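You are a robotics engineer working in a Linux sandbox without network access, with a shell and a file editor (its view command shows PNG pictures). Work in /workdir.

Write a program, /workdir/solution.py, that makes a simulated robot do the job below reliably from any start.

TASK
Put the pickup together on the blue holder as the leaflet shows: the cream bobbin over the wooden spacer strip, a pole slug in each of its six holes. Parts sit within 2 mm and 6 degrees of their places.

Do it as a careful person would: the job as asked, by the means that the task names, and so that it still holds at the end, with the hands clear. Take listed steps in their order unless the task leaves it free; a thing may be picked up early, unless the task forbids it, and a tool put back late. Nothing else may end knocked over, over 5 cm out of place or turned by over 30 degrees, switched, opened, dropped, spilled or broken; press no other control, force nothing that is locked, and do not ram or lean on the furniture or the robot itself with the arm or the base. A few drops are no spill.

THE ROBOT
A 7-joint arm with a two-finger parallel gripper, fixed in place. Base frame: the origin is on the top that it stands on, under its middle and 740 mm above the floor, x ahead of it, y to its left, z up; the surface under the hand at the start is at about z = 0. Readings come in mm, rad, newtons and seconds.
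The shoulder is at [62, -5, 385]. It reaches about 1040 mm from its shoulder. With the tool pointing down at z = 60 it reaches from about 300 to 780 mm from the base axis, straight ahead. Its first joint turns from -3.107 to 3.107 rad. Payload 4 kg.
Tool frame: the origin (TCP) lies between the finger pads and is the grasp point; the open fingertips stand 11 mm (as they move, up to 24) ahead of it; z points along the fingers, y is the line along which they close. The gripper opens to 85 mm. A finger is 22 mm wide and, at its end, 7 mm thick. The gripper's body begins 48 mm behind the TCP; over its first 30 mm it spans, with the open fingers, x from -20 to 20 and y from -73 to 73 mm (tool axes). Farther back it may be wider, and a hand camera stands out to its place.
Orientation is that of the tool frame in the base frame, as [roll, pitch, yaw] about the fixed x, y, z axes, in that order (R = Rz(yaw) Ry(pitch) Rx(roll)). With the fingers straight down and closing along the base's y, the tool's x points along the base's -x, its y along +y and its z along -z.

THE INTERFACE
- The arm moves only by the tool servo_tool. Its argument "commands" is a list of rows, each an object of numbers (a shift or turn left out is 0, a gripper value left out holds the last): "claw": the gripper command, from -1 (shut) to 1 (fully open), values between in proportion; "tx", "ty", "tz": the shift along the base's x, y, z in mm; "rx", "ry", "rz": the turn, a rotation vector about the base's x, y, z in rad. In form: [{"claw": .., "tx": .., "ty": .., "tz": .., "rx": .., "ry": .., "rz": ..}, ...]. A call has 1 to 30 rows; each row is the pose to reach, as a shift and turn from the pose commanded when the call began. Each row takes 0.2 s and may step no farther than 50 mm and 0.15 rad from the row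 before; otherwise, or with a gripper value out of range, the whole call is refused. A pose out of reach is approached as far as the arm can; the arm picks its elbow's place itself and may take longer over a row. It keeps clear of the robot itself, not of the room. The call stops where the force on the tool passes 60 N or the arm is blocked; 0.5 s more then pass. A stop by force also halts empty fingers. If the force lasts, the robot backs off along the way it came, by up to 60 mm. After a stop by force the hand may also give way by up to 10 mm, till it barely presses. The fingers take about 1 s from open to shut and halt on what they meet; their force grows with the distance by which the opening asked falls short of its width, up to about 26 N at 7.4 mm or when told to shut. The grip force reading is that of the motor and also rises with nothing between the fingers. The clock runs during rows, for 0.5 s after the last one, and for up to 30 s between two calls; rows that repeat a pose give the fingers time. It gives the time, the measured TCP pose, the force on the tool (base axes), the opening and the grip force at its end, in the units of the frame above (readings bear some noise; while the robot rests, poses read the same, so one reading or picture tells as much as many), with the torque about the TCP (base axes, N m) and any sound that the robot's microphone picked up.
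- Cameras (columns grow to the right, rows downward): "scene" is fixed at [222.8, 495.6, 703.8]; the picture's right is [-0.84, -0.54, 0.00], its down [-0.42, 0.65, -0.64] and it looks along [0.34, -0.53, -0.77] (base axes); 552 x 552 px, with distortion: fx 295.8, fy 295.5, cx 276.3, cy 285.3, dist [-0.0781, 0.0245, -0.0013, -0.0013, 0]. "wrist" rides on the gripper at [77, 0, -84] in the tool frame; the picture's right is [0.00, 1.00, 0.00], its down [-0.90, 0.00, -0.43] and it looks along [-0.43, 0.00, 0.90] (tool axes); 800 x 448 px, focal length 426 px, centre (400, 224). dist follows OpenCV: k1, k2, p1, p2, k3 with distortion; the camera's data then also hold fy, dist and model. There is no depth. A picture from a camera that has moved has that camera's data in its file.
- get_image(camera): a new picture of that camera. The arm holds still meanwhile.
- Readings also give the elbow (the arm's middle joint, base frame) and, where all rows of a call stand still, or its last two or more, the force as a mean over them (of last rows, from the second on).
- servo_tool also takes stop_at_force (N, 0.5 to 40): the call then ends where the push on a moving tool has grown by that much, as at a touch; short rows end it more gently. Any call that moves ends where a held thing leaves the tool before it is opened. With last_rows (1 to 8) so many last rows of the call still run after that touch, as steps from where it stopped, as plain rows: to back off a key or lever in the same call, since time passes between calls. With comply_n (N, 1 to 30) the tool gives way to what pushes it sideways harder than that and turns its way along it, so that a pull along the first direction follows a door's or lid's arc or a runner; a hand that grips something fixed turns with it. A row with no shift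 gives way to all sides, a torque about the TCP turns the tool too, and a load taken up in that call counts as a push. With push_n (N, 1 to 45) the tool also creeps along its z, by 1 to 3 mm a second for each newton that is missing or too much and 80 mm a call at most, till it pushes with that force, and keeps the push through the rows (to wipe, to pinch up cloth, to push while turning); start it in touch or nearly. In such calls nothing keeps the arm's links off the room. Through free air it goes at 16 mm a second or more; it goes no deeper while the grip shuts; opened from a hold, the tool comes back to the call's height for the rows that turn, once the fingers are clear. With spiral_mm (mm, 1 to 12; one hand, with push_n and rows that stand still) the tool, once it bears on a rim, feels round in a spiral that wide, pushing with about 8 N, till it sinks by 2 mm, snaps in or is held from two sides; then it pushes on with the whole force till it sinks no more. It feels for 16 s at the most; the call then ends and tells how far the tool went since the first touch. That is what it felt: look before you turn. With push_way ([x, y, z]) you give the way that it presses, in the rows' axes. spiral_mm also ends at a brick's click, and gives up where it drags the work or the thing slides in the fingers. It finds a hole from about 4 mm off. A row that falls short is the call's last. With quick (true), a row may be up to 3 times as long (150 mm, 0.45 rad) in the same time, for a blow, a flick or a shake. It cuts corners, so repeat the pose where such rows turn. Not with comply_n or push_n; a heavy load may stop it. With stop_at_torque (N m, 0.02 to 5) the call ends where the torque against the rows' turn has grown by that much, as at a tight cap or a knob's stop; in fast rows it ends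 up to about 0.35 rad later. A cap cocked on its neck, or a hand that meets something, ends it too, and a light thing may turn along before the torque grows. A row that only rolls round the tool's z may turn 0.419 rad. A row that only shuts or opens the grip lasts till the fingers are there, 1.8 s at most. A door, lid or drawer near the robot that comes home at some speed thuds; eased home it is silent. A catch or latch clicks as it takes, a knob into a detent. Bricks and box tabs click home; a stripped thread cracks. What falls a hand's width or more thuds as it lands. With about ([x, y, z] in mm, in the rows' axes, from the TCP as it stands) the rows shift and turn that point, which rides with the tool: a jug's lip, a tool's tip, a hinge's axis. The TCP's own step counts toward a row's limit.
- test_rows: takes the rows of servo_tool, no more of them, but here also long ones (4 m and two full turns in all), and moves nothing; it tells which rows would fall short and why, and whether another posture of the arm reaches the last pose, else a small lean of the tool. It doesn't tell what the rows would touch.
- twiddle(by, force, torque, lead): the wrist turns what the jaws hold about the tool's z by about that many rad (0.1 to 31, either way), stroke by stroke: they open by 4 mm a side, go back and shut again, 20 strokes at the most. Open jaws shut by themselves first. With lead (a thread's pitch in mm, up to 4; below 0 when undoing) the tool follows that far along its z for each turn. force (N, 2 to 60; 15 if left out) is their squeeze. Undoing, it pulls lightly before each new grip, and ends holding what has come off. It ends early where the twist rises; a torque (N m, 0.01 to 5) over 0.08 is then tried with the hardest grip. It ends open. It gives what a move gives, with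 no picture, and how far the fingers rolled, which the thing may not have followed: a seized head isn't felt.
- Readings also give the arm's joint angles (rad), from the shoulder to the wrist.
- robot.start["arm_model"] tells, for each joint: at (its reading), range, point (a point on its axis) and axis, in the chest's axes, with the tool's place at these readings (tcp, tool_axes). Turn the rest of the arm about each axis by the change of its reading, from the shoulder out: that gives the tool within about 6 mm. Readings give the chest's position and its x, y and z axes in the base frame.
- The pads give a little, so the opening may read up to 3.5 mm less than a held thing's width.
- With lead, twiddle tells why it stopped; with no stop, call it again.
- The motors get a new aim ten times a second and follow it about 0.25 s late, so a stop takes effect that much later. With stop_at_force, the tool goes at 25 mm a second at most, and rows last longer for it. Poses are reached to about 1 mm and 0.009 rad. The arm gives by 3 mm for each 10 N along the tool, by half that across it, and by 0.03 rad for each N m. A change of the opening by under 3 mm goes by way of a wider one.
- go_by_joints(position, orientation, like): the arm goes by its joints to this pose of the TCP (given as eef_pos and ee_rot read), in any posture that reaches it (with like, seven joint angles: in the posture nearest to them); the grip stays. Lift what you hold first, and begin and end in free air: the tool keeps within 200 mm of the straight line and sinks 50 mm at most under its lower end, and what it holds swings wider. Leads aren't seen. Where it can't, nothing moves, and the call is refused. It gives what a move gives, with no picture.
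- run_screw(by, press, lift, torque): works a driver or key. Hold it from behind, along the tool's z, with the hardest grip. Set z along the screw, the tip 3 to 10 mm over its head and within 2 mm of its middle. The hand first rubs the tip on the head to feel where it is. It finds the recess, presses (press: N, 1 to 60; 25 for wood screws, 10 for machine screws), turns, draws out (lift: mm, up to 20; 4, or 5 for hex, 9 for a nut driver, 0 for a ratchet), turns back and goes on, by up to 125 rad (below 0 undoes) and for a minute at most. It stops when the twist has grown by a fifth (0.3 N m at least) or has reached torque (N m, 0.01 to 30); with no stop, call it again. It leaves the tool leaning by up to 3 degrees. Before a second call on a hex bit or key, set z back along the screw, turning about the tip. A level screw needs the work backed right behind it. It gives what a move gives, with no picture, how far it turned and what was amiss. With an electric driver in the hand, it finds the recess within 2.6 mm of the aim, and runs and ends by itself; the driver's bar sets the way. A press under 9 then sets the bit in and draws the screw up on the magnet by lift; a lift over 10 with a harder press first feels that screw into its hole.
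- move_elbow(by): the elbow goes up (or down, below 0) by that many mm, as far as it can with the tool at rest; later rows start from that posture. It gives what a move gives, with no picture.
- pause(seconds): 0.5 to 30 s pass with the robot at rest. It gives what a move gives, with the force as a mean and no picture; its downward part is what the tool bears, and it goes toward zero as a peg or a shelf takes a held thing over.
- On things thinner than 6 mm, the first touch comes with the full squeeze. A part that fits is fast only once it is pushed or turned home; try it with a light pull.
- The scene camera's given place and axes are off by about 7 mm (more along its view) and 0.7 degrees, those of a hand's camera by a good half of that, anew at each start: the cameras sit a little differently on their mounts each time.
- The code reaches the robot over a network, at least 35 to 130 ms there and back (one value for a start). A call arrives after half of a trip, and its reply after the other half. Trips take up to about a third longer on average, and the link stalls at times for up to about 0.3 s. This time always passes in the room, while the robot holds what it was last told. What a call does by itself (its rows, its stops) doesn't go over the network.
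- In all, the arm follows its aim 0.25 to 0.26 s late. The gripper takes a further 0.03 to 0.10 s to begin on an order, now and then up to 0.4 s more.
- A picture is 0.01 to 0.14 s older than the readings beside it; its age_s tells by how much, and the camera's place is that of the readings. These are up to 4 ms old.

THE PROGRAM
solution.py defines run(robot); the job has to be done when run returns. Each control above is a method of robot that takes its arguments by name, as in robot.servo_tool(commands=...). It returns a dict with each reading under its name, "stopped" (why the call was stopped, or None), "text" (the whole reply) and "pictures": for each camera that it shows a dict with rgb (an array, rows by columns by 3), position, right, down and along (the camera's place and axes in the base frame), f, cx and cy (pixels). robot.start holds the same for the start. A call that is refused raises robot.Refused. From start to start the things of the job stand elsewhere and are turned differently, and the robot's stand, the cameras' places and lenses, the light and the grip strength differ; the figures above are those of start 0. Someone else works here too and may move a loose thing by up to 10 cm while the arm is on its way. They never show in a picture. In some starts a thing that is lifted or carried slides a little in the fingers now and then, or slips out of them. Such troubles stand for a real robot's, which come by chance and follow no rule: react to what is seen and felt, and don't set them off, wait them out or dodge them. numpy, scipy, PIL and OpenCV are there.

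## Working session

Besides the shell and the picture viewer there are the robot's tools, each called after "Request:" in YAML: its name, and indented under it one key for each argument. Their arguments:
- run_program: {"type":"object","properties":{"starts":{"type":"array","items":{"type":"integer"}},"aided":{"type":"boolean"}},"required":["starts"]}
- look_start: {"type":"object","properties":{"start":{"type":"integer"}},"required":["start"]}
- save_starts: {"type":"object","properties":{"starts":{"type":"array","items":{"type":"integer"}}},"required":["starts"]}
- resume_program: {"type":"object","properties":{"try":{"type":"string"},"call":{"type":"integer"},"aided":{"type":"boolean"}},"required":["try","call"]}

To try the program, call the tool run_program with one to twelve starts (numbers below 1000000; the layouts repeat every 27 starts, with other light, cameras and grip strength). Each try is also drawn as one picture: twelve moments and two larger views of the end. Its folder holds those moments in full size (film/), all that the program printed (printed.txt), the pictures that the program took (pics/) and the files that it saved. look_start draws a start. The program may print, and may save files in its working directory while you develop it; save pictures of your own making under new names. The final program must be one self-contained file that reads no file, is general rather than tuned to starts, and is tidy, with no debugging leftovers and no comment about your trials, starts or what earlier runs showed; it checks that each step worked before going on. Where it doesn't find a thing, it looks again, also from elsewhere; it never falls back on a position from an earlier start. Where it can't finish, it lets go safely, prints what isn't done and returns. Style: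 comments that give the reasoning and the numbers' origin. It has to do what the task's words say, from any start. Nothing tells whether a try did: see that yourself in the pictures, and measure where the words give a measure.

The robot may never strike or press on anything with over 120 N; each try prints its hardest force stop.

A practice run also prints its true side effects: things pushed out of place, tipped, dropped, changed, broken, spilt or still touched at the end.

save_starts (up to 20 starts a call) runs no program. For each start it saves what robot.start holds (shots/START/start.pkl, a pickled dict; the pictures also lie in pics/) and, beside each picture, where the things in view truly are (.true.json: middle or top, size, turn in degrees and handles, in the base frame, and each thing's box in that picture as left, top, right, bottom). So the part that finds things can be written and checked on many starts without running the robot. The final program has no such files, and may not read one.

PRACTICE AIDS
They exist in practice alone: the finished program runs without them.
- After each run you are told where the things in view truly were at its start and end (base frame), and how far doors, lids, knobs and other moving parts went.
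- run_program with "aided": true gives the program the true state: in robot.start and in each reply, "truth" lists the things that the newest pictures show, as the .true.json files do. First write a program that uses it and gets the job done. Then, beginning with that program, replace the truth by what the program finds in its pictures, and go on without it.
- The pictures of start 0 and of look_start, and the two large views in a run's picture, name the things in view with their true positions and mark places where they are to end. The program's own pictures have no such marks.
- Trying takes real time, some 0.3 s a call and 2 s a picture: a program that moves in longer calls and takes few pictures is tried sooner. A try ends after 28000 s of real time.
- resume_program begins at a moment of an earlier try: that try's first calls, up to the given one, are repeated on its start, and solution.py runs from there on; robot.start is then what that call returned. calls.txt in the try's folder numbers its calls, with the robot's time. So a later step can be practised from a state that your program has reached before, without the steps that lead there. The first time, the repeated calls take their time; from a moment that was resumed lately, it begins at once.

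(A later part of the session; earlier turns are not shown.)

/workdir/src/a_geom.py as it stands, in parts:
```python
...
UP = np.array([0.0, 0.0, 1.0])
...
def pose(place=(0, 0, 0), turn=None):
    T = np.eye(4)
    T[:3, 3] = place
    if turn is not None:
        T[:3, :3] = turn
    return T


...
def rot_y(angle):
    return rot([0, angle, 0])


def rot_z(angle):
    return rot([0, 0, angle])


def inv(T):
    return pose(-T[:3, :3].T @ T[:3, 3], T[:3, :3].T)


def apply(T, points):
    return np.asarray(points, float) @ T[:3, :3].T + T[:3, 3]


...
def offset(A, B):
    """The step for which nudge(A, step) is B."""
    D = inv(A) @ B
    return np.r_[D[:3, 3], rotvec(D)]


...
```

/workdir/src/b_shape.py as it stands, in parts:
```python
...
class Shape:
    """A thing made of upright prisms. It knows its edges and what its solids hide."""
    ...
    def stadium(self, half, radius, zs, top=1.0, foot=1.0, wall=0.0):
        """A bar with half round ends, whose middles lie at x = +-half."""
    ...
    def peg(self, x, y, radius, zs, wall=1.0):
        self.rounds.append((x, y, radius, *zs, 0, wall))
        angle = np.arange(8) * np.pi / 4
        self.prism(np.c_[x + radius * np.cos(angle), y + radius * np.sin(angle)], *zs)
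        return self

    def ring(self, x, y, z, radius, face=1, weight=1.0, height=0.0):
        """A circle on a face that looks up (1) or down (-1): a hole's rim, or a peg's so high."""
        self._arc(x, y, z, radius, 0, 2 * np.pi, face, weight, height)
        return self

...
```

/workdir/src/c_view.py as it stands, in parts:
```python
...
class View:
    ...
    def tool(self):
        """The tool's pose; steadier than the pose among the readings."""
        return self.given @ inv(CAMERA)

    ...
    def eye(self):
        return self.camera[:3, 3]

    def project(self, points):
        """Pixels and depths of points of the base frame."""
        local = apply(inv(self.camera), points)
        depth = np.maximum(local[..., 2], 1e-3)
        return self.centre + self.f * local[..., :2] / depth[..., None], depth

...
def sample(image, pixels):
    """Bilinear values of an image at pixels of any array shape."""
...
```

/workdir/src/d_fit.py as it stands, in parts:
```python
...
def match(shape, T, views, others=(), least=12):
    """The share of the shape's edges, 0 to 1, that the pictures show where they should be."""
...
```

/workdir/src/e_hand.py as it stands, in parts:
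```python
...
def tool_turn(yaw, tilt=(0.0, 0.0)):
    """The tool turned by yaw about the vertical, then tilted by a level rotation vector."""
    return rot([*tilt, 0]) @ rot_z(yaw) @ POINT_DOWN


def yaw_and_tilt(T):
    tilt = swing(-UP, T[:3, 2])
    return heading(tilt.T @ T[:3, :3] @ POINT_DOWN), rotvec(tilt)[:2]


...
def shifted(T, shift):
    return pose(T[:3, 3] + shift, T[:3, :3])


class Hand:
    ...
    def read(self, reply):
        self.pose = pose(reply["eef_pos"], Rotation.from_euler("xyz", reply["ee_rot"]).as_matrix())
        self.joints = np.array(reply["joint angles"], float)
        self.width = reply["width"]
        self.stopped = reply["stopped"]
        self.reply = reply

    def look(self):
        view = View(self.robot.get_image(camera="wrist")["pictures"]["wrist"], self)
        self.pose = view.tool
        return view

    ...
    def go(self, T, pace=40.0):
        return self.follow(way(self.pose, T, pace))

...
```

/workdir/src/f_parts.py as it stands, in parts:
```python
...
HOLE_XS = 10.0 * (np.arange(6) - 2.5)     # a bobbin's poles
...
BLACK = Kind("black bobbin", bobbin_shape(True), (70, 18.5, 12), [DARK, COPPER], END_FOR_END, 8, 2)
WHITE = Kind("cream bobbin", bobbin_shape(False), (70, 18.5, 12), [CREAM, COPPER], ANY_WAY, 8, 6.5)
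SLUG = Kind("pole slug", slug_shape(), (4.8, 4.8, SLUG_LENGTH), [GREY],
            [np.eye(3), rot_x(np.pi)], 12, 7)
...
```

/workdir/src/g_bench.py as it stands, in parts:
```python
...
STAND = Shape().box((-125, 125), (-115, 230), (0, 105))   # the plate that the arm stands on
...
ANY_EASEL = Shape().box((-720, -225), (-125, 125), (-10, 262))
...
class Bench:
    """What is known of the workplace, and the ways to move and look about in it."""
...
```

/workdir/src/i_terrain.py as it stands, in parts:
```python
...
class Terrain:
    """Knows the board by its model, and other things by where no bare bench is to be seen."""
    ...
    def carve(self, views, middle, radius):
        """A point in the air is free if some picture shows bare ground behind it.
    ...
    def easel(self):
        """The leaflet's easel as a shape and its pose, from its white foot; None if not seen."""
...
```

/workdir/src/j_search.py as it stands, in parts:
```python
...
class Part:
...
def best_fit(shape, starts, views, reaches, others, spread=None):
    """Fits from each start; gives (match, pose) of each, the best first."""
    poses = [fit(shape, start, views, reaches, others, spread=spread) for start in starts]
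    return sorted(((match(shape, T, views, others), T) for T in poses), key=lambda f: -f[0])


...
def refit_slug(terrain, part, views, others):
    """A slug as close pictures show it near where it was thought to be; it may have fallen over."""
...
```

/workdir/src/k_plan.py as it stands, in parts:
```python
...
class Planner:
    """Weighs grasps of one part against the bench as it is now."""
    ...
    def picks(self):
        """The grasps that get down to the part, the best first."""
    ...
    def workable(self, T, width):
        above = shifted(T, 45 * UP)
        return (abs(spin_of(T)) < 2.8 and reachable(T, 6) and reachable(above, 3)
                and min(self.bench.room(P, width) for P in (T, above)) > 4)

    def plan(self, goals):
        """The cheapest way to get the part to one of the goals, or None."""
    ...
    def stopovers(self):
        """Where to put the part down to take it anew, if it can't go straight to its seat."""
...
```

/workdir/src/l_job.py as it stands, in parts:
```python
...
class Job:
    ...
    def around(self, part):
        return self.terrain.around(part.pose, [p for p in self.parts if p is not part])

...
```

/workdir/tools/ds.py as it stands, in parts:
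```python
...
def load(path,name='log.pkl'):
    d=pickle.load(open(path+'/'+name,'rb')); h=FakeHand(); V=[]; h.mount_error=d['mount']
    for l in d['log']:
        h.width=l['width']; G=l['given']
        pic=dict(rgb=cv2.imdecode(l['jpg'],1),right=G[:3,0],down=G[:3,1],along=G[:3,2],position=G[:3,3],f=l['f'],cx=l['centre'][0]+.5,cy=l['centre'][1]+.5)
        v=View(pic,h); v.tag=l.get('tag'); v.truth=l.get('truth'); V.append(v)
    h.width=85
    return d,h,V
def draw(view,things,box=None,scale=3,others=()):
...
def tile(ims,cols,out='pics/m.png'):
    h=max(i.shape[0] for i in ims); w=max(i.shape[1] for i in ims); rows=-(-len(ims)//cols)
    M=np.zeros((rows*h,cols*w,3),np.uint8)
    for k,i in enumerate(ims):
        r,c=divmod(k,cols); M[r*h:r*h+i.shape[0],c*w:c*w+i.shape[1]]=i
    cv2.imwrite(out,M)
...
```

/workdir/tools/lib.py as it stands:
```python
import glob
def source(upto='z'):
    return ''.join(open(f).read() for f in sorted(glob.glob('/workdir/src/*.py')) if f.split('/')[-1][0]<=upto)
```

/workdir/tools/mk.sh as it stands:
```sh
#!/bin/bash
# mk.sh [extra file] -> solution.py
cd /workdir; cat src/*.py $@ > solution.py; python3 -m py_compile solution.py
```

```bash
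cd /workdir; ls -t tools | head -40; for r in 007_start5 008_start5 009_start5 010_start5 011_start5; do echo == $r; tail -n 25 runs/$r/solution.py | cut -c1-200 | head -30; head -c 1500 runs/$r/printed.txt; done 2>/dev/null | head -230
```

```text
ds.py
spy.py
dev_run.py
det2.py
det.py
survey_run.py
phys1.py
mk.sh
dataset_run.py
lib.py
geo1.py
geo0.py
devlib.py
montage.py
== 007_start5
    def shot(tag,tgt,yaw,pitch,d):
        p,R=view(tgt,yaw,pitch,d)
        r=D.go(p,R)
        r=D.go(p,R)
        r=robot.get_image(camera='wrist')
        print(tag,yaw,pitch,np.round(p,1),r['eef_pos'],np.round(Rot.from_matrix(pose(r)[1]@R.T).as_rotvec(),4),r['joint angles'][6])
        r=dict(r); r['tag']=tag; log.append(r)
    D.go([420,380,200],down(np.radians(-20)))
    for tag,tgt,d in (('plate',[503,480,22],135),('holder',[470,395,25],160)):
        ys=[-20,-74,-120,-164,-210,-254]
        for yaw in (ys if tag=='plate' else ys[::-1]):
            shot(tag,tgt,yaw,0,d)
    shot('plate',[503,480,22],16,-25,160)
    shot('plate',[503,480,22],-20,-30,160)
    shot('plate',[503,480,22],-74,-20,160)
    shot('plate',[503,480,22],-74,22,140)
    for tag,tgt,d in (('spacer',[600,331,20],140),('cream',[554,260,12],140),('black',[262,308,20],135),('slug',[433,477,16],135),('magnet',[630,386,12],150)):
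        for yaw,pitch in ((-20,-15),(-60,0),(-110,0)):
            if tag=='magnet' : yaw=yaw/2; pitch=-10
            shot(tag,tgt,yaw,pitch,d)
    D.go([450,300,150],down(np.radians(-40)))
    for c in (0.5,0,-0.5,-0.8,-1):
        D.go(D.p,claw=c)
        r=dict(robot.get_image(camera='wrist')); r['tag']='finger'; log.append(r); print(c,r['width'],r['gripper_force'])
    pickle.dump(log,open('log.pkl','wb'))
Traceback (most recent call last):
  File "solution.py", line 46, in run
    shot(tag,tgt,yaw,0,d)
    ~~~~^^^^^^^^^^^^^^^^^
  File "solution.py", line 40, in shot
    print(tag,yaw,pitch,np.round(p,1),r['eef_pos'],np.round(Rot.from_matrix(pose(r)[1]@R.T).as_rotvec(),4),r['joint angles'][6])
                                      ~^^^^^^^^^^^
KeyError: 'eef_pos'
== 008_start5
        r=D.go(p,R)
        r=D.go(p,R)
        g=robot.get_image(camera='wrist')
        if not log: print(g['text'],g.keys(),{k:v for k,v in g['pictures']['wrist'].items() if k!='rgb'})
        r=dict(r); r['pictures']=g['pictures']; r['truth']=g.get('truth')
        print(tag,yaw,pitch,np.round(p,1),r['eef_pos'],np.round(Rot.from_matrix(pose(r)[1]@R.T).as_rotvec(),4),r['joint angles'][6])
        r=dict(r); r['tag']=tag; log.append(r)
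    D.go([420,380,200],down(np.radians(-20)))
    for tag,tgt,d in (('plate',[503,480,22],135),('holder',[470,395,25],160)):
        ys=[-20,-74,-120,-164,-210,-254]
        for yaw in (ys if tag=='plate' else ys[::-1]):
            shot(tag,tgt,yaw,0,d)
    shot('plate',[503,480,22],16,-25,160)
    shot('plate',[503,480,22],-20,-30,160)
    shot('plate',[503,480,22],-74,-20,160)
    shot('plate',[503,480,22],-74,22,140)
    for tag,tgt,d in (('spacer',[600,331,20],140),('cream',[554,260,12],140),('black',[262,308,20],135),('slug',[433,477,16],135),('magnet',[630,386,12],150)):
        for yaw,pitch in ((-20,-15),(-60,0),(-110,0)):
            if tag=='magnet' : yaw=yaw/2; pitch=-10
            shot(tag,tgt,yaw,pitch,d)
    D.go([450,300,150],down(np.radians(-40)))
    for c in (0.5,0,-0.5,-0.8,-1):
        r=dict(D.go(D.p,claw=c))
        r['pictures']=robot.get_image(camera='wrist')['pictures']; r['tag']='finger'; log.append(r); print(c,r['width'],r['gripper_force'])
    pickle.dump(log,open('log.pkl','wb'))
taken dict_keys(['stopped', 'text', 'taken', 'truth', 'pictures']) {'position': array([448.1, 501.4, 146.4]), 'right': array([0.3409, 0.9401, 0.0011]), 'down': array([ 0.8495, -0.3086,  0.4282]), 'along': array([ 0.4028, -0.1451, -0.9038]), 'f': 426.4, 'cx': 400.0, 'cy': 224.0, 'age_s': 0.041}
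plate -20 0 [520.8 473.5  59.9] [520.1, 475.2, 61.1] [0.0012 0.0017 0.0015] 1.972
plate -74 0 [508.2 461.8  59.9] [508.4, 461.2, 61.0] [-0.0002  0.0006 -0.    ] 1.154
plate -120 0 [493.5 463.6  59.9] [494.1, 463.9, 60.0] [ 0.0018  0.0031 -0.0002] 0.456
plate -164 0 [484.8 474.8  59.9] [485.0, 474.7, 59.2] [ 0.0014 -0.0027  0.0037] -0.248
plate -210 0 [486.6 489.5  59.9] [486.1, 489.0, 60.2] [-0.0024 -0.0009  0.0016] -1.011
plate -254 0 [497.8 498.2  59.9] [497.5, 496.9, 59.9] [-0.0014  0.0013  0.0035] -1.751
holder -254 0 [467.8 402.8  85.4] [467.9, 402.2, 85.9] [-0.0014  0.0013  0.0035] -1.499
holder -210 0 [462.9 399.1  85.4] [463.3, 399.6, 86.2] [-0.0041  0.0001  0.0006] -0.824
holder -164 0 [462.2 392.8  85.4] [462.3, 393.0, 85.9] [-0.0006 -0.0002  0.0017] -0.126
holder -120 0 [465.9 387.9  85.4] [466.3, 387.7, 85.5] [-0.0035 -0.0021 -0.0032] 0.496
holder -74 0 [472.2 387.2  85.4] [472.8, 386.8, 85.5] [-0.0024  0.001  -0.0011] 1.14
holder -20 0 [477.7 392.2  85.4] [477.7, 391.6, 84.5] [ 0.0015 -0.0005 -0.0015] 1.869
plate 16 -25 [485.6 475.   80.2] [485.3, 473.7, 80.9] [-0.0009  0.0053 -0.0014] 1.868
plate -20 -30 [481.2 487.9  78.4] [481.6, 487.4, 78.8] [-0.0001  0.0007 -0.0007] 1.== 009_start5
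    r=D.go(tgt,R,claw=-1)
    def rep(tag,r):
        p,Rm=cam(); print(tag,np.array(r['eef_pos'])-tgt,p-tgt,Rot.from_matrix(Rm@R.T).as_rotvec()*1000,np.array(r['wrist_force']),r['clock']); return p
    rep('arr',r)
    for i in range(2): p=rep('pause',robot.pause(seconds=1))
    for i in range(3): p=rep('corr',robot.servo_tool(commands=[row(tgt-p)]))
    for sg in (1,-1):
        for i in range(4): rep('x%+.1f'%(0.3*sg),robot.servo_tool(commands=[row([0.3*sg,0,0])]))
    for i in range(3): p=rep('y.3',robot.servo_tool(commands=[row([0,0.3,0])]))
    for i in range(4): p=rep('z-2',robot.servo_tool(commands=[row([0,0,-2])]))
    for i in range(2): p=rep('z+2',robot.servo_tool(commands=[row([0,0,2])]))
    r=robot.servo_tool(commands=[row([0,0,-2*i]) for i in range(1,15)],stop_at_force=2); rep('touch',r); print(r['text'])
    r=robot.pause(seconds=1); rep('pause',r)
    r=robot.servo_tool(commands=[row([0,0,3])]); rep('up3',r)
    r=robot.servo_tool(commands=[row([0,0,-0.5*i]) for i in range(1,15)],stop_at_force=2); rep('touch',r); print(r['stopped'])
    r=robot.servo_tool(commands=[row([0,0,0])]*3); rep('hold',r);print(r['text'])
    r=robot.servo_tool(commands=[row([0,0,-1])]*3); rep('-1',r)
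    r=robot.servo_tool(commands=[row([0,0,-1])]*3); rep('-1',r)
    r=robot.servo_tool(commands=[row([0,0,8])]); rep('up',r)
    for w in (8.5,21,42,64,85):
        r=robot.servo_tool(commands=[row([0,0,0],claw=w/42.5-1)])
        r=robot.servo_tool(commands=[row([0,0,-1*i]) for i in range(1,25)],stop_at_force=2); rep('touch w%.1f'%r['width'],r)
        r=robot.servo_tool(commands=[row([0,0,4])])
        if w==42:
            r=robot.servo_tool(commands=[dict(rz=-0.39*i) for i in range(1,5)]); R=down(np.radians(-70)-1.56)
arr [-1.7 -1.2  1.3] [-1.86 -1.44  1.82] [-1.59 -0.13  0.64] [ 0.3 -1.1  0.2] 3.8
pause [-1.6 -1.3  2.4] [-1.86 -1.27  2.09] [-1.06 -0.39  1.7 ] [0.2 0.3 1. ] 5.5
pause [-1.6 -1.3  2.4] [-1.76 -1.26  2.19] [-1.02 -0.39  1.71] [-0.6  0.5 -0.6] 7.3
corr [ 0.8  1.  -1.2] [ 0.71  1.11 -1.2 ] [-1.3  -0.11  1.49] [ 0.2  0.4 -0.3] 8.2
corr [0.4 0.  0. ] [ 0.37 -0.06 -0.1 ] [-1.03 -0.75  1.59] [ 0.3 -0.3  0.5] 9.2
corr [ 0.3  0.1 -0.1] [ 0.26  0.03 -0.2 ] [-1.22 -0.6   1.66] [1.3 0.5 0.4] 10.1
x+0.3 [0.8 0.8 0. ] [ 0.72  1.17 -0.33] [-0.77 -0.19  1.76] [ 0.3  0.5 -0.1] 11.1
x+0.3 [ 1.7  0.5 -0.4] [ 1.72  0.63 -0.32] [-1.03 -0.21  1.49] [0.6 0.  0.3] 12.0
x+0.3 [ 1.6  0.6 -0.4] [ 1.63  0.73 -0.31] [-1.08 -0.32  1.57] [-0.2  0.5 -0.1] 13.0
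x+0.3 [ 1.3 -0.5 -0.3] [ 1.16 -0.25 -0.21] [-0.92 -0.62  1.8 ] [-0.1 -0.1 -0.2] 13.9
x-0.3 [ 1.3 -0.3 -1.3] [ 1.   -0.25 -1.53] [-0.84 -0.21  1.38] [-0.7 -0.1  0.5] 14.9
x-0.3 [ 0.4 -0.3 -1.5] [ 0.25  0.15 -1.71] [-1.06 -0.3   1.9 ] [-0.6 -0.5 -0.3] 15.9
x-0.3 [ 1.2 -0.2 -0.1] [ 1.12 -0.02 -0.15] [-0.47 -0.48  1.3 ] [-0.7  0.9 -0.9] 16.8
x-0.3 [ 0.5 -0.2 -0.4] [ 0.23  0.27 -0.55] [-0.78 -0.14  1.83] [-0.6  0.5  0.4] 17.8
y.3 [0.6 0.1 0. ] [ 0.44  0.27 -0.35] [-0.61 -0.36  1.7 ] [ 0.7  0.3 -1.5] 18.7
y.3 [ 1.4 -0.3 -0.3] [ 1.41 -0.25 -0.33] [-0.84 -0.27  1.36] [-0.6  1.   1.2] 19.7
y.3 [ 0.3  0.1 -0.6] [ 0.03  0.45 -0.63] [-0.88 -0.26  1.65] [-0.4 -0.2 -0.4] 20.6
z-2 [ 0.9  1.  -2.7] [ 0.64  0.87 -2.84] [-0.66 -0.47  1.55] [-0.1  0.5  0.2] 21.6
z-2 [ == 010_start5
def run(robot):
    D=Dev(robot); np.set_printoptions(precision=2,suppress=True,linewidth=200)
    def row(d,**k): return dict(tx=float(d[0]),ty=float(d[1]),tz=float(d[2]),**k)
    R=down(np.radians(-70)); tgt=np.array([470,395,100.])
    D.go([420,380,200],down(np.radians(-20)))
    r=D.go(tgt,R,claw=-1); robot.pause(seconds=2)
    def test(tag,f,n=12):
        P=[];t0=None
        for i in range(n):
            r=f(1 if i%2 else -1); P.append(np.r_[r['eef_pos'],np.unwrap([0,r['ee_rot'][0]-np.pi])[1]*1000,r['ee_rot'][1]*1000,r['ee_rot'][2]*1000]); t0=t0 or r['clock']
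        P=np.array(P); print(tag,'mean',P.mean(0)[:3]-tgt,'sd',np.sqrt((P[::2].var(0,ddof=1)+P[1::2].var(0,ddof=1))/2),'alt',(P[1::2].mean(0)-P[::2].mean(0))[:3],'dt %.1f'%((r['clock']-t0)/(n-1)))
    S=robot.servo_tool
    test('zero',lambda s:S(commands=[row([0,0,0])]))
    for e in (0.02,0.1,0.3,1,5):
        test('x%g'%e,lambda s:S(commands=[row([s*e,0,0])]))
    test('z3',lambda s:S(commands=[row([0,0,s*3])]))
    test('z3 rep4',lambda s:S(commands=[row([0,0,s*3])]*4))
    test('z3 in 6',lambda s:S(commands=[row([0,0,s*0.5*i]) for i in range(1,7)]))
    test('z3 force',lambda s:S(commands=[row([0,0,s*3])],stop_at_force=5))
    test('z3 comply',lambda s:S(commands=[row([0,0,s*3])],comply_n=3))
    test('rz',lambda s:S(commands=[dict(rz=s*0.01)]))
    test('claw',lambda s:S(commands=[dict(claw=-0.7+0.1*s)]))
    for i in range(4):
        r=S(commands=[row([0,0,0])]*(1+i%2),push_n=3); print('push',np.array(r['eef_pos'])-tgt,r['clock'],r['stopped'],r['wrist_force'])
    print(r['text'])
zero mean [-1.3  -0.93  1.7 ] sd [0.   0.05 0.   0.   0.   0.  ] alt [0. 0. 0.] dt 0.8
x0.02 mean [-1.3  -0.97  1.7 ] sd [0.   0.05 0.   0.   0.   0.  ] alt [0. 0. 0.] dt 0.8
x0.1 mean [-0.32 -0.74  0.15] sd [0.35 0.41 0.62 0.   0.   0.  ] alt [ 0.25  0.22 -0.27] dt 0.8
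x0.3 mean [-0.29 -0.21 -0.18] sd [0.26 0.6  0.15 0.34 0.   0.  ] alt [0.12 0.15 0.07] dt 0.8
x1 mean [-0.39 -0.22  0.17] sd [0.45 0.92 0.46 0.   0.   0.  ] alt [1.15 0.1  0.32] dt 0.8
x5 mean [-3.43  0.03 -0.15] sd [0.59 0.7  0.45 0.   0.73 0.  ] alt [5.17 0.   0.47] dt 0.8
z3 mean [-0.29  0.2  -1.55] sd [1.01 0.48 0.43 0.46 0.   0.  ] alt [0.55 0.03 3.47] dt 0.8
z3 rep4 mean [ 0.18 -0.1  -1.27] sd [0.42 0.44 0.32 0.   0.   0.  ] alt [-0.1  -0.2   2.87] dt 1.4
z3 in 6 mean [-0.04 -0.07 -1.68] sd [0.39 0.52 0.52 0.   0.   0.  ] alt [0.12 0.07 2.62] dt 1.8
z3 force mean [-0.02 -0.03 -1.67] sd [0.44 0.52 0.53 0.46 0.   0.  ] alt [-0.33  0.43  3.42] dt 0.8
z3 comply mean [ 0.28  0.29 -0.8 ] sd [0.15 0.2  0.32 0.43 0.   0.  ] alt [-0.07 -0.15  3.  ] dt 0.8
rz mean [ 0.31 -0.17  1.4 ] sd [0.63 0.43 0.2  0.   0.   0.79] alt [ 0.12 -0.3   0.07] dt 0.8
claw mean [0.4  0.27 1.3 ] sd [0.   0.05 0.   0.   0.   0.  ] alt [0. 0. 0.] dt 1.0
push [ 0.4  0.1 -0.2] 157.2 None [-0.9, 0.5, 0.4]
push [ 0.4  0.  -3.2] 158.2 None [-0.8, -0.9, -0.4]
push [ 0.6 -0.1 -4.1] 159.0 None [-0.1, 0.1, -0.9]
push [-0.6  0.7 -6.9] 160.0 None [0.4, 0.5, 0.2]
clock: 160.0
eef_pos: [469.4, 395.7, 93.1]
ee_rot: [3.14, 0.0, 1.918]
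wrist_force: [0.4== 011_start5
        if claw is not None:
            for w in rows: w['claw']=claw
        s.last=s.r.servo_tool(commands=rows,**k)
        s.p,s.R=p,R
        if s.last['stopped']: print('STOP',s.last['stopped']); s.p,s.R=pose(s.last)
        return s.last
def run(robot):
    D=Dev(robot); np.set_printoptions(precision=1,suppress=True,linewidth=250)
    def row(d,**k): return dict(tx=float(d[0]),ty=float(d[1]),tz=float(d[2]),**k)
    R=down(np.radians(-70)); tgt=np.array([470,395,130.])
    D.go([420,380,200],down(np.radians(-20)))
    r=D.go(tgt,R,claw=-1); robot.pause(seconds=2)
    def test(tag,f,n=12):
        P=[];t0=None
        for i in range(n):
            r=f(1 if i%2 else -1); P.append(np.array(r['eef_pos'])-tgt); t0=t0 or r['clock']
        P=np.array(P); print(tag,'dt %.1f'%((r['clock']-t0)/(n-1))); print(P.T)
    S=robot.servo_tool
    test('z3 comply',lambda s:S(commands=[row([0,0,s*3])],comply_n=3))
    test('z6 comply 6 rows',lambda s:S(commands=[row([0,0,s*i]) for i in range(1,7)],comply_n=10))
    test('x.3 comply',lambda s:S(commands=[row([s*.3,0,0])],comply_n=10))
    test('x.04 ',lambda s:S(commands=[row([.04*i,0,0]) for i in range(1,11)]),6)
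    test('x.02 ',lambda s:S(commands=[row([-.02*i,0,0]) for i in range(1,21)]),6)
    test('push1',lambda s:S(commands=[row([0,0,0])],push_n=2),10)
    test('push4',lambda s:S(commands=[row([0,0,0])]*4,push_n=2),6)
z3 comply dt 0.8
[[-1.6 -1.8 -1.8 -1.3 -1.2 -1.1 -1.3 -1.3 -1.4 -1.2 -1.4 -1.4]
 [-0.6 -0.8 -0.9 -0.8 -0.8 -0.9 -1.1 -0.7 -0.9 -0.9 -1.  -0.7]
 [-1.5  1.7 -1.6  1.8 -1.9  1.3 -1.9  1.9 -1.7  1.5 -1.9  2. ]]
z6 comply 6 rows dt 1.8
[[-1.1 -1.7 -1.2 -1.5 -1.3 -1.  -1.1 -1.  -1.4 -1.1 -1.4 -1.2]
 [-0.7 -0.8 -0.9 -0.8 -1.1 -0.4 -0.7 -0.6 -0.8 -0.7 -1.  -0.8]
 [-4.5  1.5 -4.6  1.5 -5.1  1.5 -4.4  1.4 -4.2  1.9 -3.9  1.4]]
x.3 comply dt 0.8
[[-1.3 -1.3 -1.3 -1.3 -1.3 -1.3 -1.3 -1.3 -1.3 -1.3 -1.3 -1.3]
 [-0.8 -0.8 -0.8 -0.8 -0.8 -0.8 -0.8 -0.8 -0.8 -0.8 -0.8 -0.8]
 [ 1.3  1.2  1.3  1.3  1.3  1.3  1.3  1.3  1.3  1.3  1.3  1.3]]
x.04  dt 2.6
[[-0.3 -0.3 -0.3 -0.2  0.2  0.9]
 [-1.2 -1.2 -1.2 -0.9 -0.4 -1.9]
 [ 2.   2.   2.1  1.   1.   0.9]]
x.02  dt 4.6
[[ 0.9  0.2  0.3 -1.  -0.9 -0.4]
 [-1.8 -1.4 -1.5 -1.3 -1.  -0.3]
 [ 1.   1.8  1.7  0.7  1.9  1.7]]
push1 dt 0.8
[[-0.6 -0.7 -0.7 -0.5 -0.6 -0.6 -0.6 -0.7 -0.3 -0.5]
 [-0.4 -0.3 -0.3 -0.3 -0.7 -0.3 -0.3 -0.5 -0.6 -0.4]
 [ 0.7 -0.4 -0.3 -1.6 -2.6 -3.7 -3.6 -4.7 -5.7 -6.8]]
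push4 dt 1.4
[[ -0.6  -0.8  -0.8  -0.6  -0.6  -0.1]
 [ -0.4  -0.7  -0.6  -0.5  -0.5  -0.3]
 [-10.  -13.4 -17.  -20.  -23.4 -26.9]]
```

```bash
cd /workdir; cat > tools/steer_run.py <<'E'

def run(robot):
    np.set_printoptions(precision=2,suppress=True,linewidth=200)
    b=Bench(robot); h=b.hand; rng=np.random.default_rng(0)
    h.go(pose([560,0,200],tool_turn(yaw_and_tilt(h.pose)[0]))); h.look(); base=h.pose.copy()
    def call(shifts,**k):
        p=h.pose[:3,3].copy()
        h.read(robot.servo_tool(commands=[dict(zip(('tx','ty','tz'),map(float,s))) for s in shifts],**k)); e=h.pose[:3,3].copy(); h.look()
        return h.pose[:3,3]-p-shifts[-1], e-h.pose[:3,3]
    def test(tag,f,n=14,**k):
        h.go(base); h.look(); call([[0,0,-1.]],comply_n=15)
        E=[];M=[];R=[]
        for i in range(n):
            m=np.r_[rng.normal(0,.4,2),0]; e,r=call(f(m),**k); E.append(e); M.append(m); R.append(r)
        E,M=np.array(E),np.array(M)
        print(tag,'mean',E.mean(0),'sd',E.std(0),'slope',(E[:,:2]*M[:,:2]).sum()/(M**2).sum(),'reading sd',np.std(R,0))
    test('down.7',lambda m:[m-.7*UP],comply_n=15,stop_at_force=2)
    test('down.7 nostop',lambda m:[m-.7*UP],comply_n=15)
    test('updown',lambda m:[m+2*UP,m+2*UP,m+UP,m],comply_n=15)
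    test('updown stop',lambda m:[m+2*UP,m+2*UP,m+UP,m],comply_n=15,stop_at_force=2)
    test('down2 +still',lambda m:[m-2*UP,m-2*UP,m-2*UP],comply_n=15)
    test('down4 straight',lambda m:[-k*UP for k in (1.,2.,3.,4.)],comply_n=15,stop_at_force=2)
    test('down4 straight c30',lambda m:[-k*UP for k in (1.,2.,3.,4.)],comply_n=30,stop_at_force=2)
    test('down4 one row',lambda m:[-4.*UP],comply_n=15,stop_at_force=2)
    test('push',lambda m:[m],push_n=1)
E
tools/mk.sh tools/steer_run.py
```

```text
(no output)
```

Request:
run_program:
  starts: [0]

```text
start 0: the program ran to its end; ended at 159 s after 290 calls; force stops 0; side effects: none; picture: runs/023_start0/film.png
truly, at the start (base frame, mm): pickup baseplate middle [710.0, -7.0, 16.0], turned 159.0 degrees; bar magnet middle [580.0, 135.0, 2.0], turned 120.0 degrees; spacer strip middle [665.0, -197.0, 19.0], turned 135.0 degrees; black bobbin middle [480.0, -43.0, 15.0], turned -39.0 degrees; cream bobbin middle [449.0, 193.0, 6.0], turned -160.0 degrees; pole slug middle [513.0, -144.0, 7.0], turned 8.0 degrees; pole slug middle [557.0, -227.0, 7.0], turned -1.0 degrees; pole slug middle [483.0, 106.0, 16.0], turned 43.0 degrees; pole slug middle [560.0, 106.0, 16.0], turned 96.0 degrees; pole slug middle [626.0, 25.0, 16.0], turned 41.0 degrees; pole slug middle [710.0, -85.0, 16.0], turned -55.0 degrees; pickup holder middle [612.0, -53.0, 20.0], turned 135.0 degrees; knob box middle [463.0, -109.0, 11.0], turned 131.0 degrees; pickup parts board middle [612.0, -53.0, 9.0], turned 135.0 degrees; tailpiece middle [502.0, -233.0, 7.0], turned 132.0 degrees; string box middle [408.0, -165.0, 9.0], turned 138.0 degrees
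truly, at the end (base frame, mm): pickup baseplate middle [710.0, -7.0, 16.0], turned 159.0 degrees; bar magnet middle [580.0, 135.0, 2.0], turned 120.0 degrees; spacer strip middle [665.0, -197.0, 19.0], turned 135.0 degrees; black bobbin middle [480.0, -43.0, 15.0], turned -39.0 degrees; cream bobbin middle [449.0, 193.0, 6.0], turned -160.0 degrees; pole slug middle [513.0, -144.0, 7.0], turned 8.0 degrees; pole slug middle [557.0, -227.0, 7.0], turned -1.0 degrees; pole slug middle [483.0, 106.0, 16.0], turned 43.0 degrees; pole slug middle [560.0, 106.0, 16.0], turned 96.0 degrees; pole slug middle [626.0, 25.0, 16.0], turned 41.0 degrees; pole slug middle [710.0, -85.0, 16.0], turned -55.0 degrees; pickup holder middle [612.0, -53.0, 20.0], turned 135.0 degrees; pickup parts board middle [612.0, -53.0, 9.0], turned 135.0 degrees; knob box middle [463.0, -109.0, 11.0], turned 131.0 degrees; string box middle [408.0, -165.0, 9.0], turned 138.0 degrees; green mailer left front ear middle [334.0, 27.0, 2.0], turned to -0.0 degrees (shut 90.0, open 0.0)
truly, parts that move: green mailer left front ear turns from 90 (shut) to 0 (open) degrees: -0 at the start, -0 to -0 on the way, -0 at the end
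down.7 mean [0.03 0.04 0.03] sd [0.43 0.28 0.62] slope 0.06816640754610674 reading sd [0.17 0.1  0.17]
down.7 nostop mean [ 0.01 -0.01  0.  ] sd [0.44 0.26 0.6 ] slope -0.169175057219018 reading sd [0.11 0.17 0.16]
updown mean [-0.01  0.03  0.03] sd [0.24 0.31 0.42] slope 0.0019811375154320026 reading sd [0.12 0.13 0.19]
updown stop mean [-0.01  0.   -0.05] sd [0.55 0.32 0.3 ] slope 0.018977339871120578 reading sd [0.14 0.12 0.11]
down2 +still mean [-0.02 -0.03 -0.08] sd [0.58 0.48 0.17] slope 0.2012319922506355 reading sd [0.14 0.24 0.11]
down4 straight mean [-0.01  0.02  0.05] sd [0.17 0.22 0.34] slope -0.07016645321915749 reading sd [0.14 0.17 0.09]
down4 straight c30 mean [-0.04  0.02  0.02] sd [0.16 0.36 0.43] slope 0.06098344155159071 reading sd [0.13 0.17 0.12]
down4 one row mean [ 0.01 -0.02  0.01] sd [0.4  0.38 0.4 ] slope -0.16482277278144564 reading sd [0.11 0.2  0.11]
push mean [ 0.04 -0.06 -0.43] sd [0.46 0.33 0.49] slope 0.005394789089584827 reading sd [0.1  0.13 0.14]
```

```bash
cd /workdir; cat > /tmp/a.py <<'E'
exec(open('/workdir/tools/ds.py').read())
TOP=Shape(1.0).peg(0,0,2.4,(0.3,13.6),wall=0).ring(0,0,13.7,2.3,1,height=14)
for run in ('022_start0','022_start30'):
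    d,h,V=load('runs/'+run)
    prev=None
    for i,v in enumerate(V):
        if 3.5<v.width<5.5 and v.tag>270 and v.tag<470:
            if prev is None:
                L=[(np.linalg.norm(apply(inv(v.tool),t['centre'])-[0,0,22]),t) for t in v.truth]
                dd,t=min(L,key=lambda a:a[0])
                z=min((0,8.7),key=lambda z:abs(z+7-t['centre'][2]))
                T=pose([*t['centre'][:2],z]); held=inv(v.tool)@T; held[1,3]=0; T=v.tool@held
                s,T=best_fit(SLUG.shape,[T],[v],(4,3,2,1.5,1.5),(),[.7,.7,.05,.005,.005,.002])[0]
                prev=inv(v.tool)@T; print('grip',round(s,2),prev[:3,3]); n=0
            elif n<2:
                n+=1; T=v.tool@prev
                out=[]
                for dz in range(-1,8):
                    s,F=best_fit(TOP,[shifted(T,-dz*UP)],[v],(2,1.5),(),[.1,.1,.5,.001,.001,.001])[0]
                    out.append(f'{s:.2f}/{T[2,3]-F[2,3]:.1f}')
                s,F=best_fit(SLUG.shape,[T],[v],(4,3,2,1.5,1.5),(),[.7,.7,.05,.005,.005,.002])[0]
                print('  ',i,' '.join(out),'|',round(s,2),(inv(v.tool)@F)[:3,3]-prev[:3,3])
        elif v.width>8: prev=None
E
python3 /tmp/a.py
```

```text
grip 0.25 [ 6.59 -0.06 31.3 ]
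   123 0.38/-1.2 0.19/-0.1 0.16/1.1 0.21/2.1 0.33/3.1 0.41/4.0 0.34/4.9 0.28/5.9 0.26/6.9 | 0.49 [-1.07 -0.39  0.  ]
   124 0.43/-1.2 0.15/-0.1 0.16/1.1 0.22/2.1 0.33/3.1 0.38/4.0 0.34/4.8 0.25/5.8 0.15/6.9 | 0.55 [-1.01 -0.45  0.01]
grip 0.51 [ 5.77  0.29 31.83]
   138 0.26/-1.0 0.41/-0.0 0.22/0.7 0.23/2.0 0.14/2.8 0.20/4.3 0.49/5.2 0.36/6.0 0.39/7.0 | 0.6 [-0.34  0.31 -0.  ]
   139 0.28/-1.0 0.41/0.0 0.28/0.7 0.25/2.2 0.28/2.8 0.20/4.3 0.47/5.2 0.36/5.9 0.35/7.0 | 0.58 [-0.31  0.34 -0.  ]
grip 0.23 [ 6.93 -0.18 31.62]
   155 0.39/-1.0 0.20/-0.2 0.18/1.0 0.11/2.0 0.29/3.2 0.39/3.9 0.40/5.0 0.24/5.8 0.24/7.0 | 0.44 [-0.49 -0.48  0.  ]
   156 0.44/-1.0 0.16/-0.2 0.16/1.0 0.15/2.0 0.27/3.2 0.39/3.9 0.34/5.0 0.19/5.8 0.21/7.0 | 0.52 [-0.63 -0.48 -0.  ]
grip 0.54 [ 5.2  -0.11 31.07]
   181 0.41/-1.2 0.46/0.0 0.36/0.8 0.15/1.9 0.15/3.1 0.20/4.2 0.39/5.2 0.37/6.0 0.42/6.8 | 0.42 [-0.02  0.12  0.  ]
   182 0.48/-1.2 0.45/0.1 0.46/0.7 0.13/1.9 0.13/3.1 0.17/4.2 0.38/5.2 0.29/5.9 0.37/6.8 | 0.54 [ 0.05 -0.12  0.  ]
grip 0.46 [ 5.61 -0.05 30.99]
   133 0.52/-1.1 0.36/0.1 0.44/0.8 0.12/1.7 0.11/3.2 0.08/4.3 0.31/5.2 0.20/6.1 0.25/6.9 | 0.53 [ 0.08 -0.29  0.  ]
   134 0.43/-1.1 0.35/0.1 0.43/0.9 0.13/1.8 0.08/3.0 0.08/4.1 0.30/5.2 0.22/5.9 0.27/6.9 | 0.49 [ 0.16 -0.17  0.  ]
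grip 0.6 [ 6.52 -0.23 31.14]
   153 0.37/-1.2 0.50/0.1 0.42/0.7 0.16/1.9 0.11/3.0 0.15/4.2 0.33/5.1 0.28/5.9 0.45/6.9 | 0.49 [ 0.01 -0.01  0.  ]
   154 0.42/-1.2 0.48/0.1 0.46/0.7 0.13/1.8 0.10/3.0 0.13/4.3 0.26/5.1 0.28/6.0 0.47/6.9 | 0.54 [ 0.05 -0.35 -0.  ]
grip 0.62 [ 5.43 -0.1  31.41]
   170 0.44/-1.2 0.43/0.1 0.31/0.7 0.13/2.0 0.10/2.9 0.12/4.1 0.30/5.1 0.26/5.9 0.31/6.9 | 0.37 [-0.05 -0.28  0.  ]
   171 0.43/-1.2 0.43/0.1 0.41/0.7 0.13/2.0 0.12/3.0 0.13/4.2 0.29/5.1 0.29/5.9 0.32/7.0 | 0.58 [ 0.04 -0.52  0.  ]
grip 0.49 [ 5.25 -0.01 30.73]
   187 0.58/-1.2 0.54/0.1 0.40/0.8 0.24/1.8 0.23/3.0 0.15/4.2 0.34/5.1 0.22/6.1 0.27/7.1 | 0.53 [-0.09 -0.16  0.  ]
   188 0.61/-1.2 0.47/0.0 0.47/0.8 0.25/1.8 0.20/3.0 0.15/4.2 0.33/5.1 0.29/6.2 0.28/7.1 | 0.5 [-0.03 -0.19  0.  ]
```

```bash
cd /workdir; cat > /tmp/b.py <<'E'
exec(open('/workdir/tools/ds.py').read())
ims=[]
for run in ('022_start0','022_start30'):
    d,h,V=load('runs/'+run); H=d['holder']
    for i,v in enumerate(V[:-3]):
        if v.width>80 and V[i-1].width<80 and V[i-1].width>3 and 255<v.tag<480:
            vs=V[i:i+3]
            C=H@pose([0,9.6,30]); B=H@pose([0,-9.6,30])
            s,C=best_fit(WHITE.shape,[C],vs,(8,6,4,3,2,1.5,1.5),[(BLACK.shape,B)],[1,1,.02,2e-4,2e-4,.02])[0]
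            out=[]
            for x in HOLE_XS:
                S=C@pose([x,0,0]); oth=[(BLACK.shape,B),(Shape().stadium(26.65,9.25,(0,12)),C)]
                m=match(SLUG.shape,S,vs,oth)
                sc,F=best_fit(SLUG.shape,[S],vs,(3,2,1.5,1.5),oth,[.5,.5,1,.002,.002,.002])[0]
                top=apply(S,[[0,0,14]]+[[1.2*np.cos(a),1.2*np.sin(a),14] for a in range(6)]); fl=apply(S,[[a,b,12] for a in (-3,0,3) for b in (-6,6)])
                br=[np.mean(sample(w.image,w.project(top)[0]))/np.median(sample(w.image,w.project(fl)[0])) for w in vs]
                out.append(f'{m:.2f} {sc:.2f} z{offset(S,F)[2]:+.1f} b'+','.join(f'{b:.1f}' for b in br))
            print(v.tag,round(s,2),offset(H@pose([0,9.6,30]),C)[:2]); print('    '+' | '.join(out))
            if v.tag in (378,475): ims+=[draw(w,[],(w.project(apply(C,[0,0,12]))[0],(220,200)),2) for w in vs]
tile(ims,3)
E
python3 /tmp/b.py
```

```text
264 0.7 [-0.82 -0.97]
    0.38 0.59 z-1.2 b0.2,0.2,0.2 | 0.36 0.59 z-1.2 b0.2,0.2,0.2 | 0.40 0.61 z-1.0 b0.1,0.2,0.1 | 0.38 0.57 z-1.0 b0.1,0.2,0.1 | 0.35 0.53 z-0.9 b0.1,0.2,0.1 | 0.34 0.51 z-0.8 b0.1,0.2,0.1
299 0.68 [ 0.09 -0.61]
    0.62 0.72 z+0.1 b0.6,1.0,0.6 | 0.44 0.65 z-0.9 b0.1,0.1,0.1 | 0.38 0.66 z-0.9 b0.1,0.1,0.1 | 0.36 0.67 z-1.0 b0.2,0.1,0.2 | 0.33 0.67 z-1.1 b0.2,0.2,0.2 | 0.32 0.70 z-1.2 b0.2,0.2,0.2
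338 0.59 [-0.24  0.37]
    0.50 0.55 z-0.2 b0.8,1.1,0.7 | 0.51 0.57 z-0.2 b0.7,1.2,0.6 | 0.53 0.65 z-0.7 b0.1,0.2,0.1 | 0.48 0.66 z-0.7 b0.1,0.1,0.1 | 0.47 0.66 z-0.8 b0.1,0.1,0.2 | 0.44 0.67 z-0.9 b0.1,0.1,0.2
378 0.71 [-0.42  0.85]
    0.50 0.51 z+0.2 b0.7,1.0,0.8 | 0.55 0.60 z+0.1 b0.7,1.1,0.7 | 0.60 0.63 z-0.0 b0.5,1.1,0.7 | 0.43 0.63 z-0.9 b0.1,0.2,0.1 | 0.43 0.67 z-1.0 b0.1,0.2,0.1 | 0.40 0.68 z-1.0 b0.2,0.1,0.1
479 0.68 [ 1.22 -1.56]
    0.56 0.64 z-0.4 b0.7,1.0,0.7 | 0.62 0.67 z-0.4 b0.8,1.5,0.6 | 0.55 0.57 z+0.0 b0.7,1.3,0.6 | 0.45 0.65 z-0.7 b0.1,0.2,0.1 | 0.45 0.67 z-0.7 b0.1,0.2,0.1 | 0.42 0.68 z-0.9 b0.2,0.1,0.1
293 0.6 [-1.15 -0.37]
    0.48 0.58 z-0.4 b0.2,0.2,0.1 | 0.50 0.58 z-0.6 b0.2,0.2,0.1 | 0.53 0.64 z-0.6 b0.2,0.2,0.1 | 0.49 0.61 z-0.6 b0.2,0.2,0.1 | 0.45 0.64 z-0.6 b0.2,0.2,0.1 | 0.41 0.66 z-0.7 b0.2,0.1,0.1
333 0.62 [-1.06 -0.45]
    0.50 0.71 z-0.8 b0.5,1.0,0.8 | 0.34 0.58 z-1.7 b0.2,0.1,0.3 | 0.34 0.62 z-1.7 b0.2,0.1,0.4 | 0.31 0.62 z-1.7 b0.3,0.1,0.4 | 0.28 0.00 z-1.8 b0.3,0.1,0.4 | 0.27 0.61 z-1.7 b0.3,0.2,0.5
382 0.79 [-0.88  0.55]
    0.56 0.62 z-0.1 b0.6,1.1,0.9 | 0.61 0.64 z-0.3 b0.5,1.0,0.8 | 0.42 0.65 z-1.0 b0.2,0.1,0.1 | 0.41 0.67 z-1.0 b0.2,0.1,0.2 | 0.40 0.67 z-1.1 b0.3,0.1,0.2 | 0.38 0.70 z-1.2 b0.3,0.1,0.2
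423 0.7 [-0.65  0.85]
    0.50 0.54 z+0.1 b0.7,1.0,0.9 | 0.61 0.63 z-0.1 b0.6,1.0,0.8 | 0.65 0.67 z-0.1 b0.5,1.1,0.8 | 0.45 0.65 z-0.9 b0.2,0.2,0.1 | 0.42 0.67 z-0.8 b0.2,0.1,0.1 | 0.42 0.68 z-0.9 b0.3,0.1,0.2
475 0.72 [-0.91  0.2 ]
    0.52 0.60 z-0.3 b0.7,1.0,0.8 | 0.54 0.66 z-0.6 b0.6,0.9,0.8 | 0.55 0.66 z-0.5 b0.6,0.9,0.8 | 0.55 0.59 z-0.3 b0.5,0.9,0.9 | 0.38 0.59 z-1.2 b0.2,0.2,0.1 | 0.40 0.61 z-1.2 b0.3,0.1,0.1
```

View /workdir/pics/m.png

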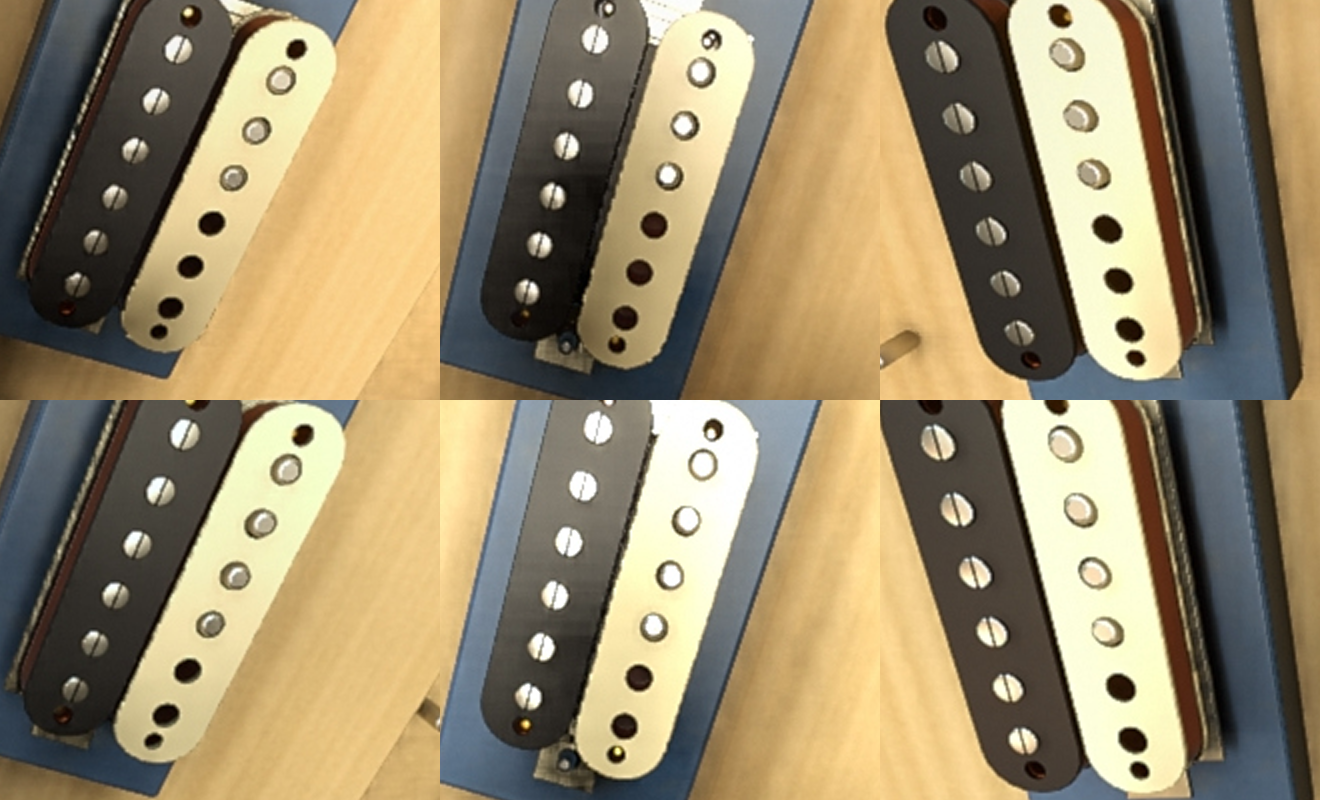

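```bash
cd /workdir; cat /tmp/pl.py | head -40; cat > /tmp/c.py <<'E'
exec(open('/workdir/tools/ds.py').read())
d,h,V=load('runs/022_start30'); H=d['holder']
S=[v for v in V if v.tag<=58]
t=Terrain(H,S)
class B(Bench):
    def __init__(s): s.hand=h; s.holder=H; s.tall=[(STAND,np.eye(4)),t.easel() or (ANY_EASEL,H)]
b=B()
R=rot_z(np.radians(-133))@rot_y(np.pi/2)
vs=V[-3:]
for yaw in range(0,180,30):
    R=rot_z(np.radians(yaw))@rot_y(np.pi/2)
    p=Part(SLUG,pose(np.array([505,296,2.4])-R@SLUG.middle,R),1)
    f=refit_slug(t,p,vs,t.around(p.pose,[])); print(yaw,round(f.score,2),f.middle,f.pose[:3,2])
    if yaw==0 or f.score>best.score: best=f
p=best
t.carve(vs,p.middle,75)
P=Planner(b,t,p,[p]); t0=time.time()
pk=P.picks(); print(len(pk[0]),pk[-1][:10],time.time()-t0)
for T,w in list(zip(pk[0],pk[2]))[:2000:100]: print(round(w,1),np.degrees(np.arccos(-T[2,2])).round(),P.workable(T,w),end='; ')
g=P.stopovers(); print(len(g))
pl=P.plan(g); print(pl and (pl.cost,pl.goal.cost,pl.width,pl.lift),time.time()-t0)
cv2.imwrite('pics/m.png',cv2.resize((np.maximum(P.fixed,P.loose)*6).clip(0,255).astype(np.uint8),None,fx=1.5,fy=1.5))
E
python3 /tmp/c.py
```

```text
__name__='x'
exec(open('/workdir/tools/det2.py').read())
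for s in sys.argv[1:]:
    d,h,V=load(f'runs/{s}'); V=[v for v in V if v.width>80][:27]
    T=Terrain(d['holder'],V); parts=long_parts(s,T,V); parts+=find_slugs(T,V,parts)[:6]
    b=Bench.__new__(Bench); b.hand=h; b.holder=d['holder']; b.tall=[(STAND,np.eye(4))]
    P=d['holder']@pose([0,0,16]); C=P@pose([0,9.6,14])
    seats={BASEPLATE:P,SPACER:P@pose([0,9.6,10]),MAGNET:P@pose([0,0,10]),BLACK:P@pose([0,-9.6,14]),WHITE:C}
    k=0
    for p in sorted(parts,key=lambda p:(list(seats)+[SLUG]).index(p.kind)):
        t0=time.time(); pl=Planner(b,T,p,parts)
        if p.kind is SLUG: seat=C@pose([HOLE_XS[k],0,0]); k+=1; G=[Goal(seat@pose(turn=rot_z(j*np.pi/2))@t,p.kind.drop,0,True) for j in range(4) for t in p.kind.turns]
        else: seat=seats[p.kind]; G=[Goal(seat@t,p.kind.drop,0,True) for t in p.kind.turns]
        q=pl.plan(G+pl.stopovers())
        if q is None: print(s,p.kind.name,'NO PLAN')
        else:
            tip=apply(inv(q.held),[0,0,tip_ahead(q.width)]); e=q.goal.pose@inv(q.held)
            print(s,p.kind.name[:6],f'{time.time()-t0:.1f}s cost {q.cost:.2f} goal {q.goal.cost} w {q.width:.1f} open {q.opening:.1f} tip {tip.round(1)} lift {q.lift:.1f} lean {np.degrees(np.arccos(-q.tool[2,2])):.0f}>{np.degrees(np.arccos(-e[2,2].clip(-1,1))):.0f} spin {spin_of(q.tool):.1f} {spin_of(e):.1f}')
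        p.pose=seat; p.seated=True
0 0.68 [505.2  296.75   2.99] [ 0.73 -0.68  0.  ]
30 0.19 [503.75 295.73   1.83] [ 0.95  0.32 -0.  ]
60 0.14 [504.97 296.83   2.31] [ 0.18  0.98 -0.  ]
90 0.2 [504.65 296.6    2.71] [-0.23  0.97  0.  ]
120 0.68 [505.33 296.5    2.76] [-0.73  0.69 -0.  ]
150 0.67 [505.43 296.44   2.81] [-0.72  0.69  0.  ]
34 [4.29 4.42 4.43 4.43 4.77 4.77 5.15 5.15 5.16 5.28] 2.2822513580322266
4.8 52.0 True; 56
(np.float64(8.209249613068282), 3, np.float64(4.799999999990465), np.float64(0.0)) 4.670782804489136
```

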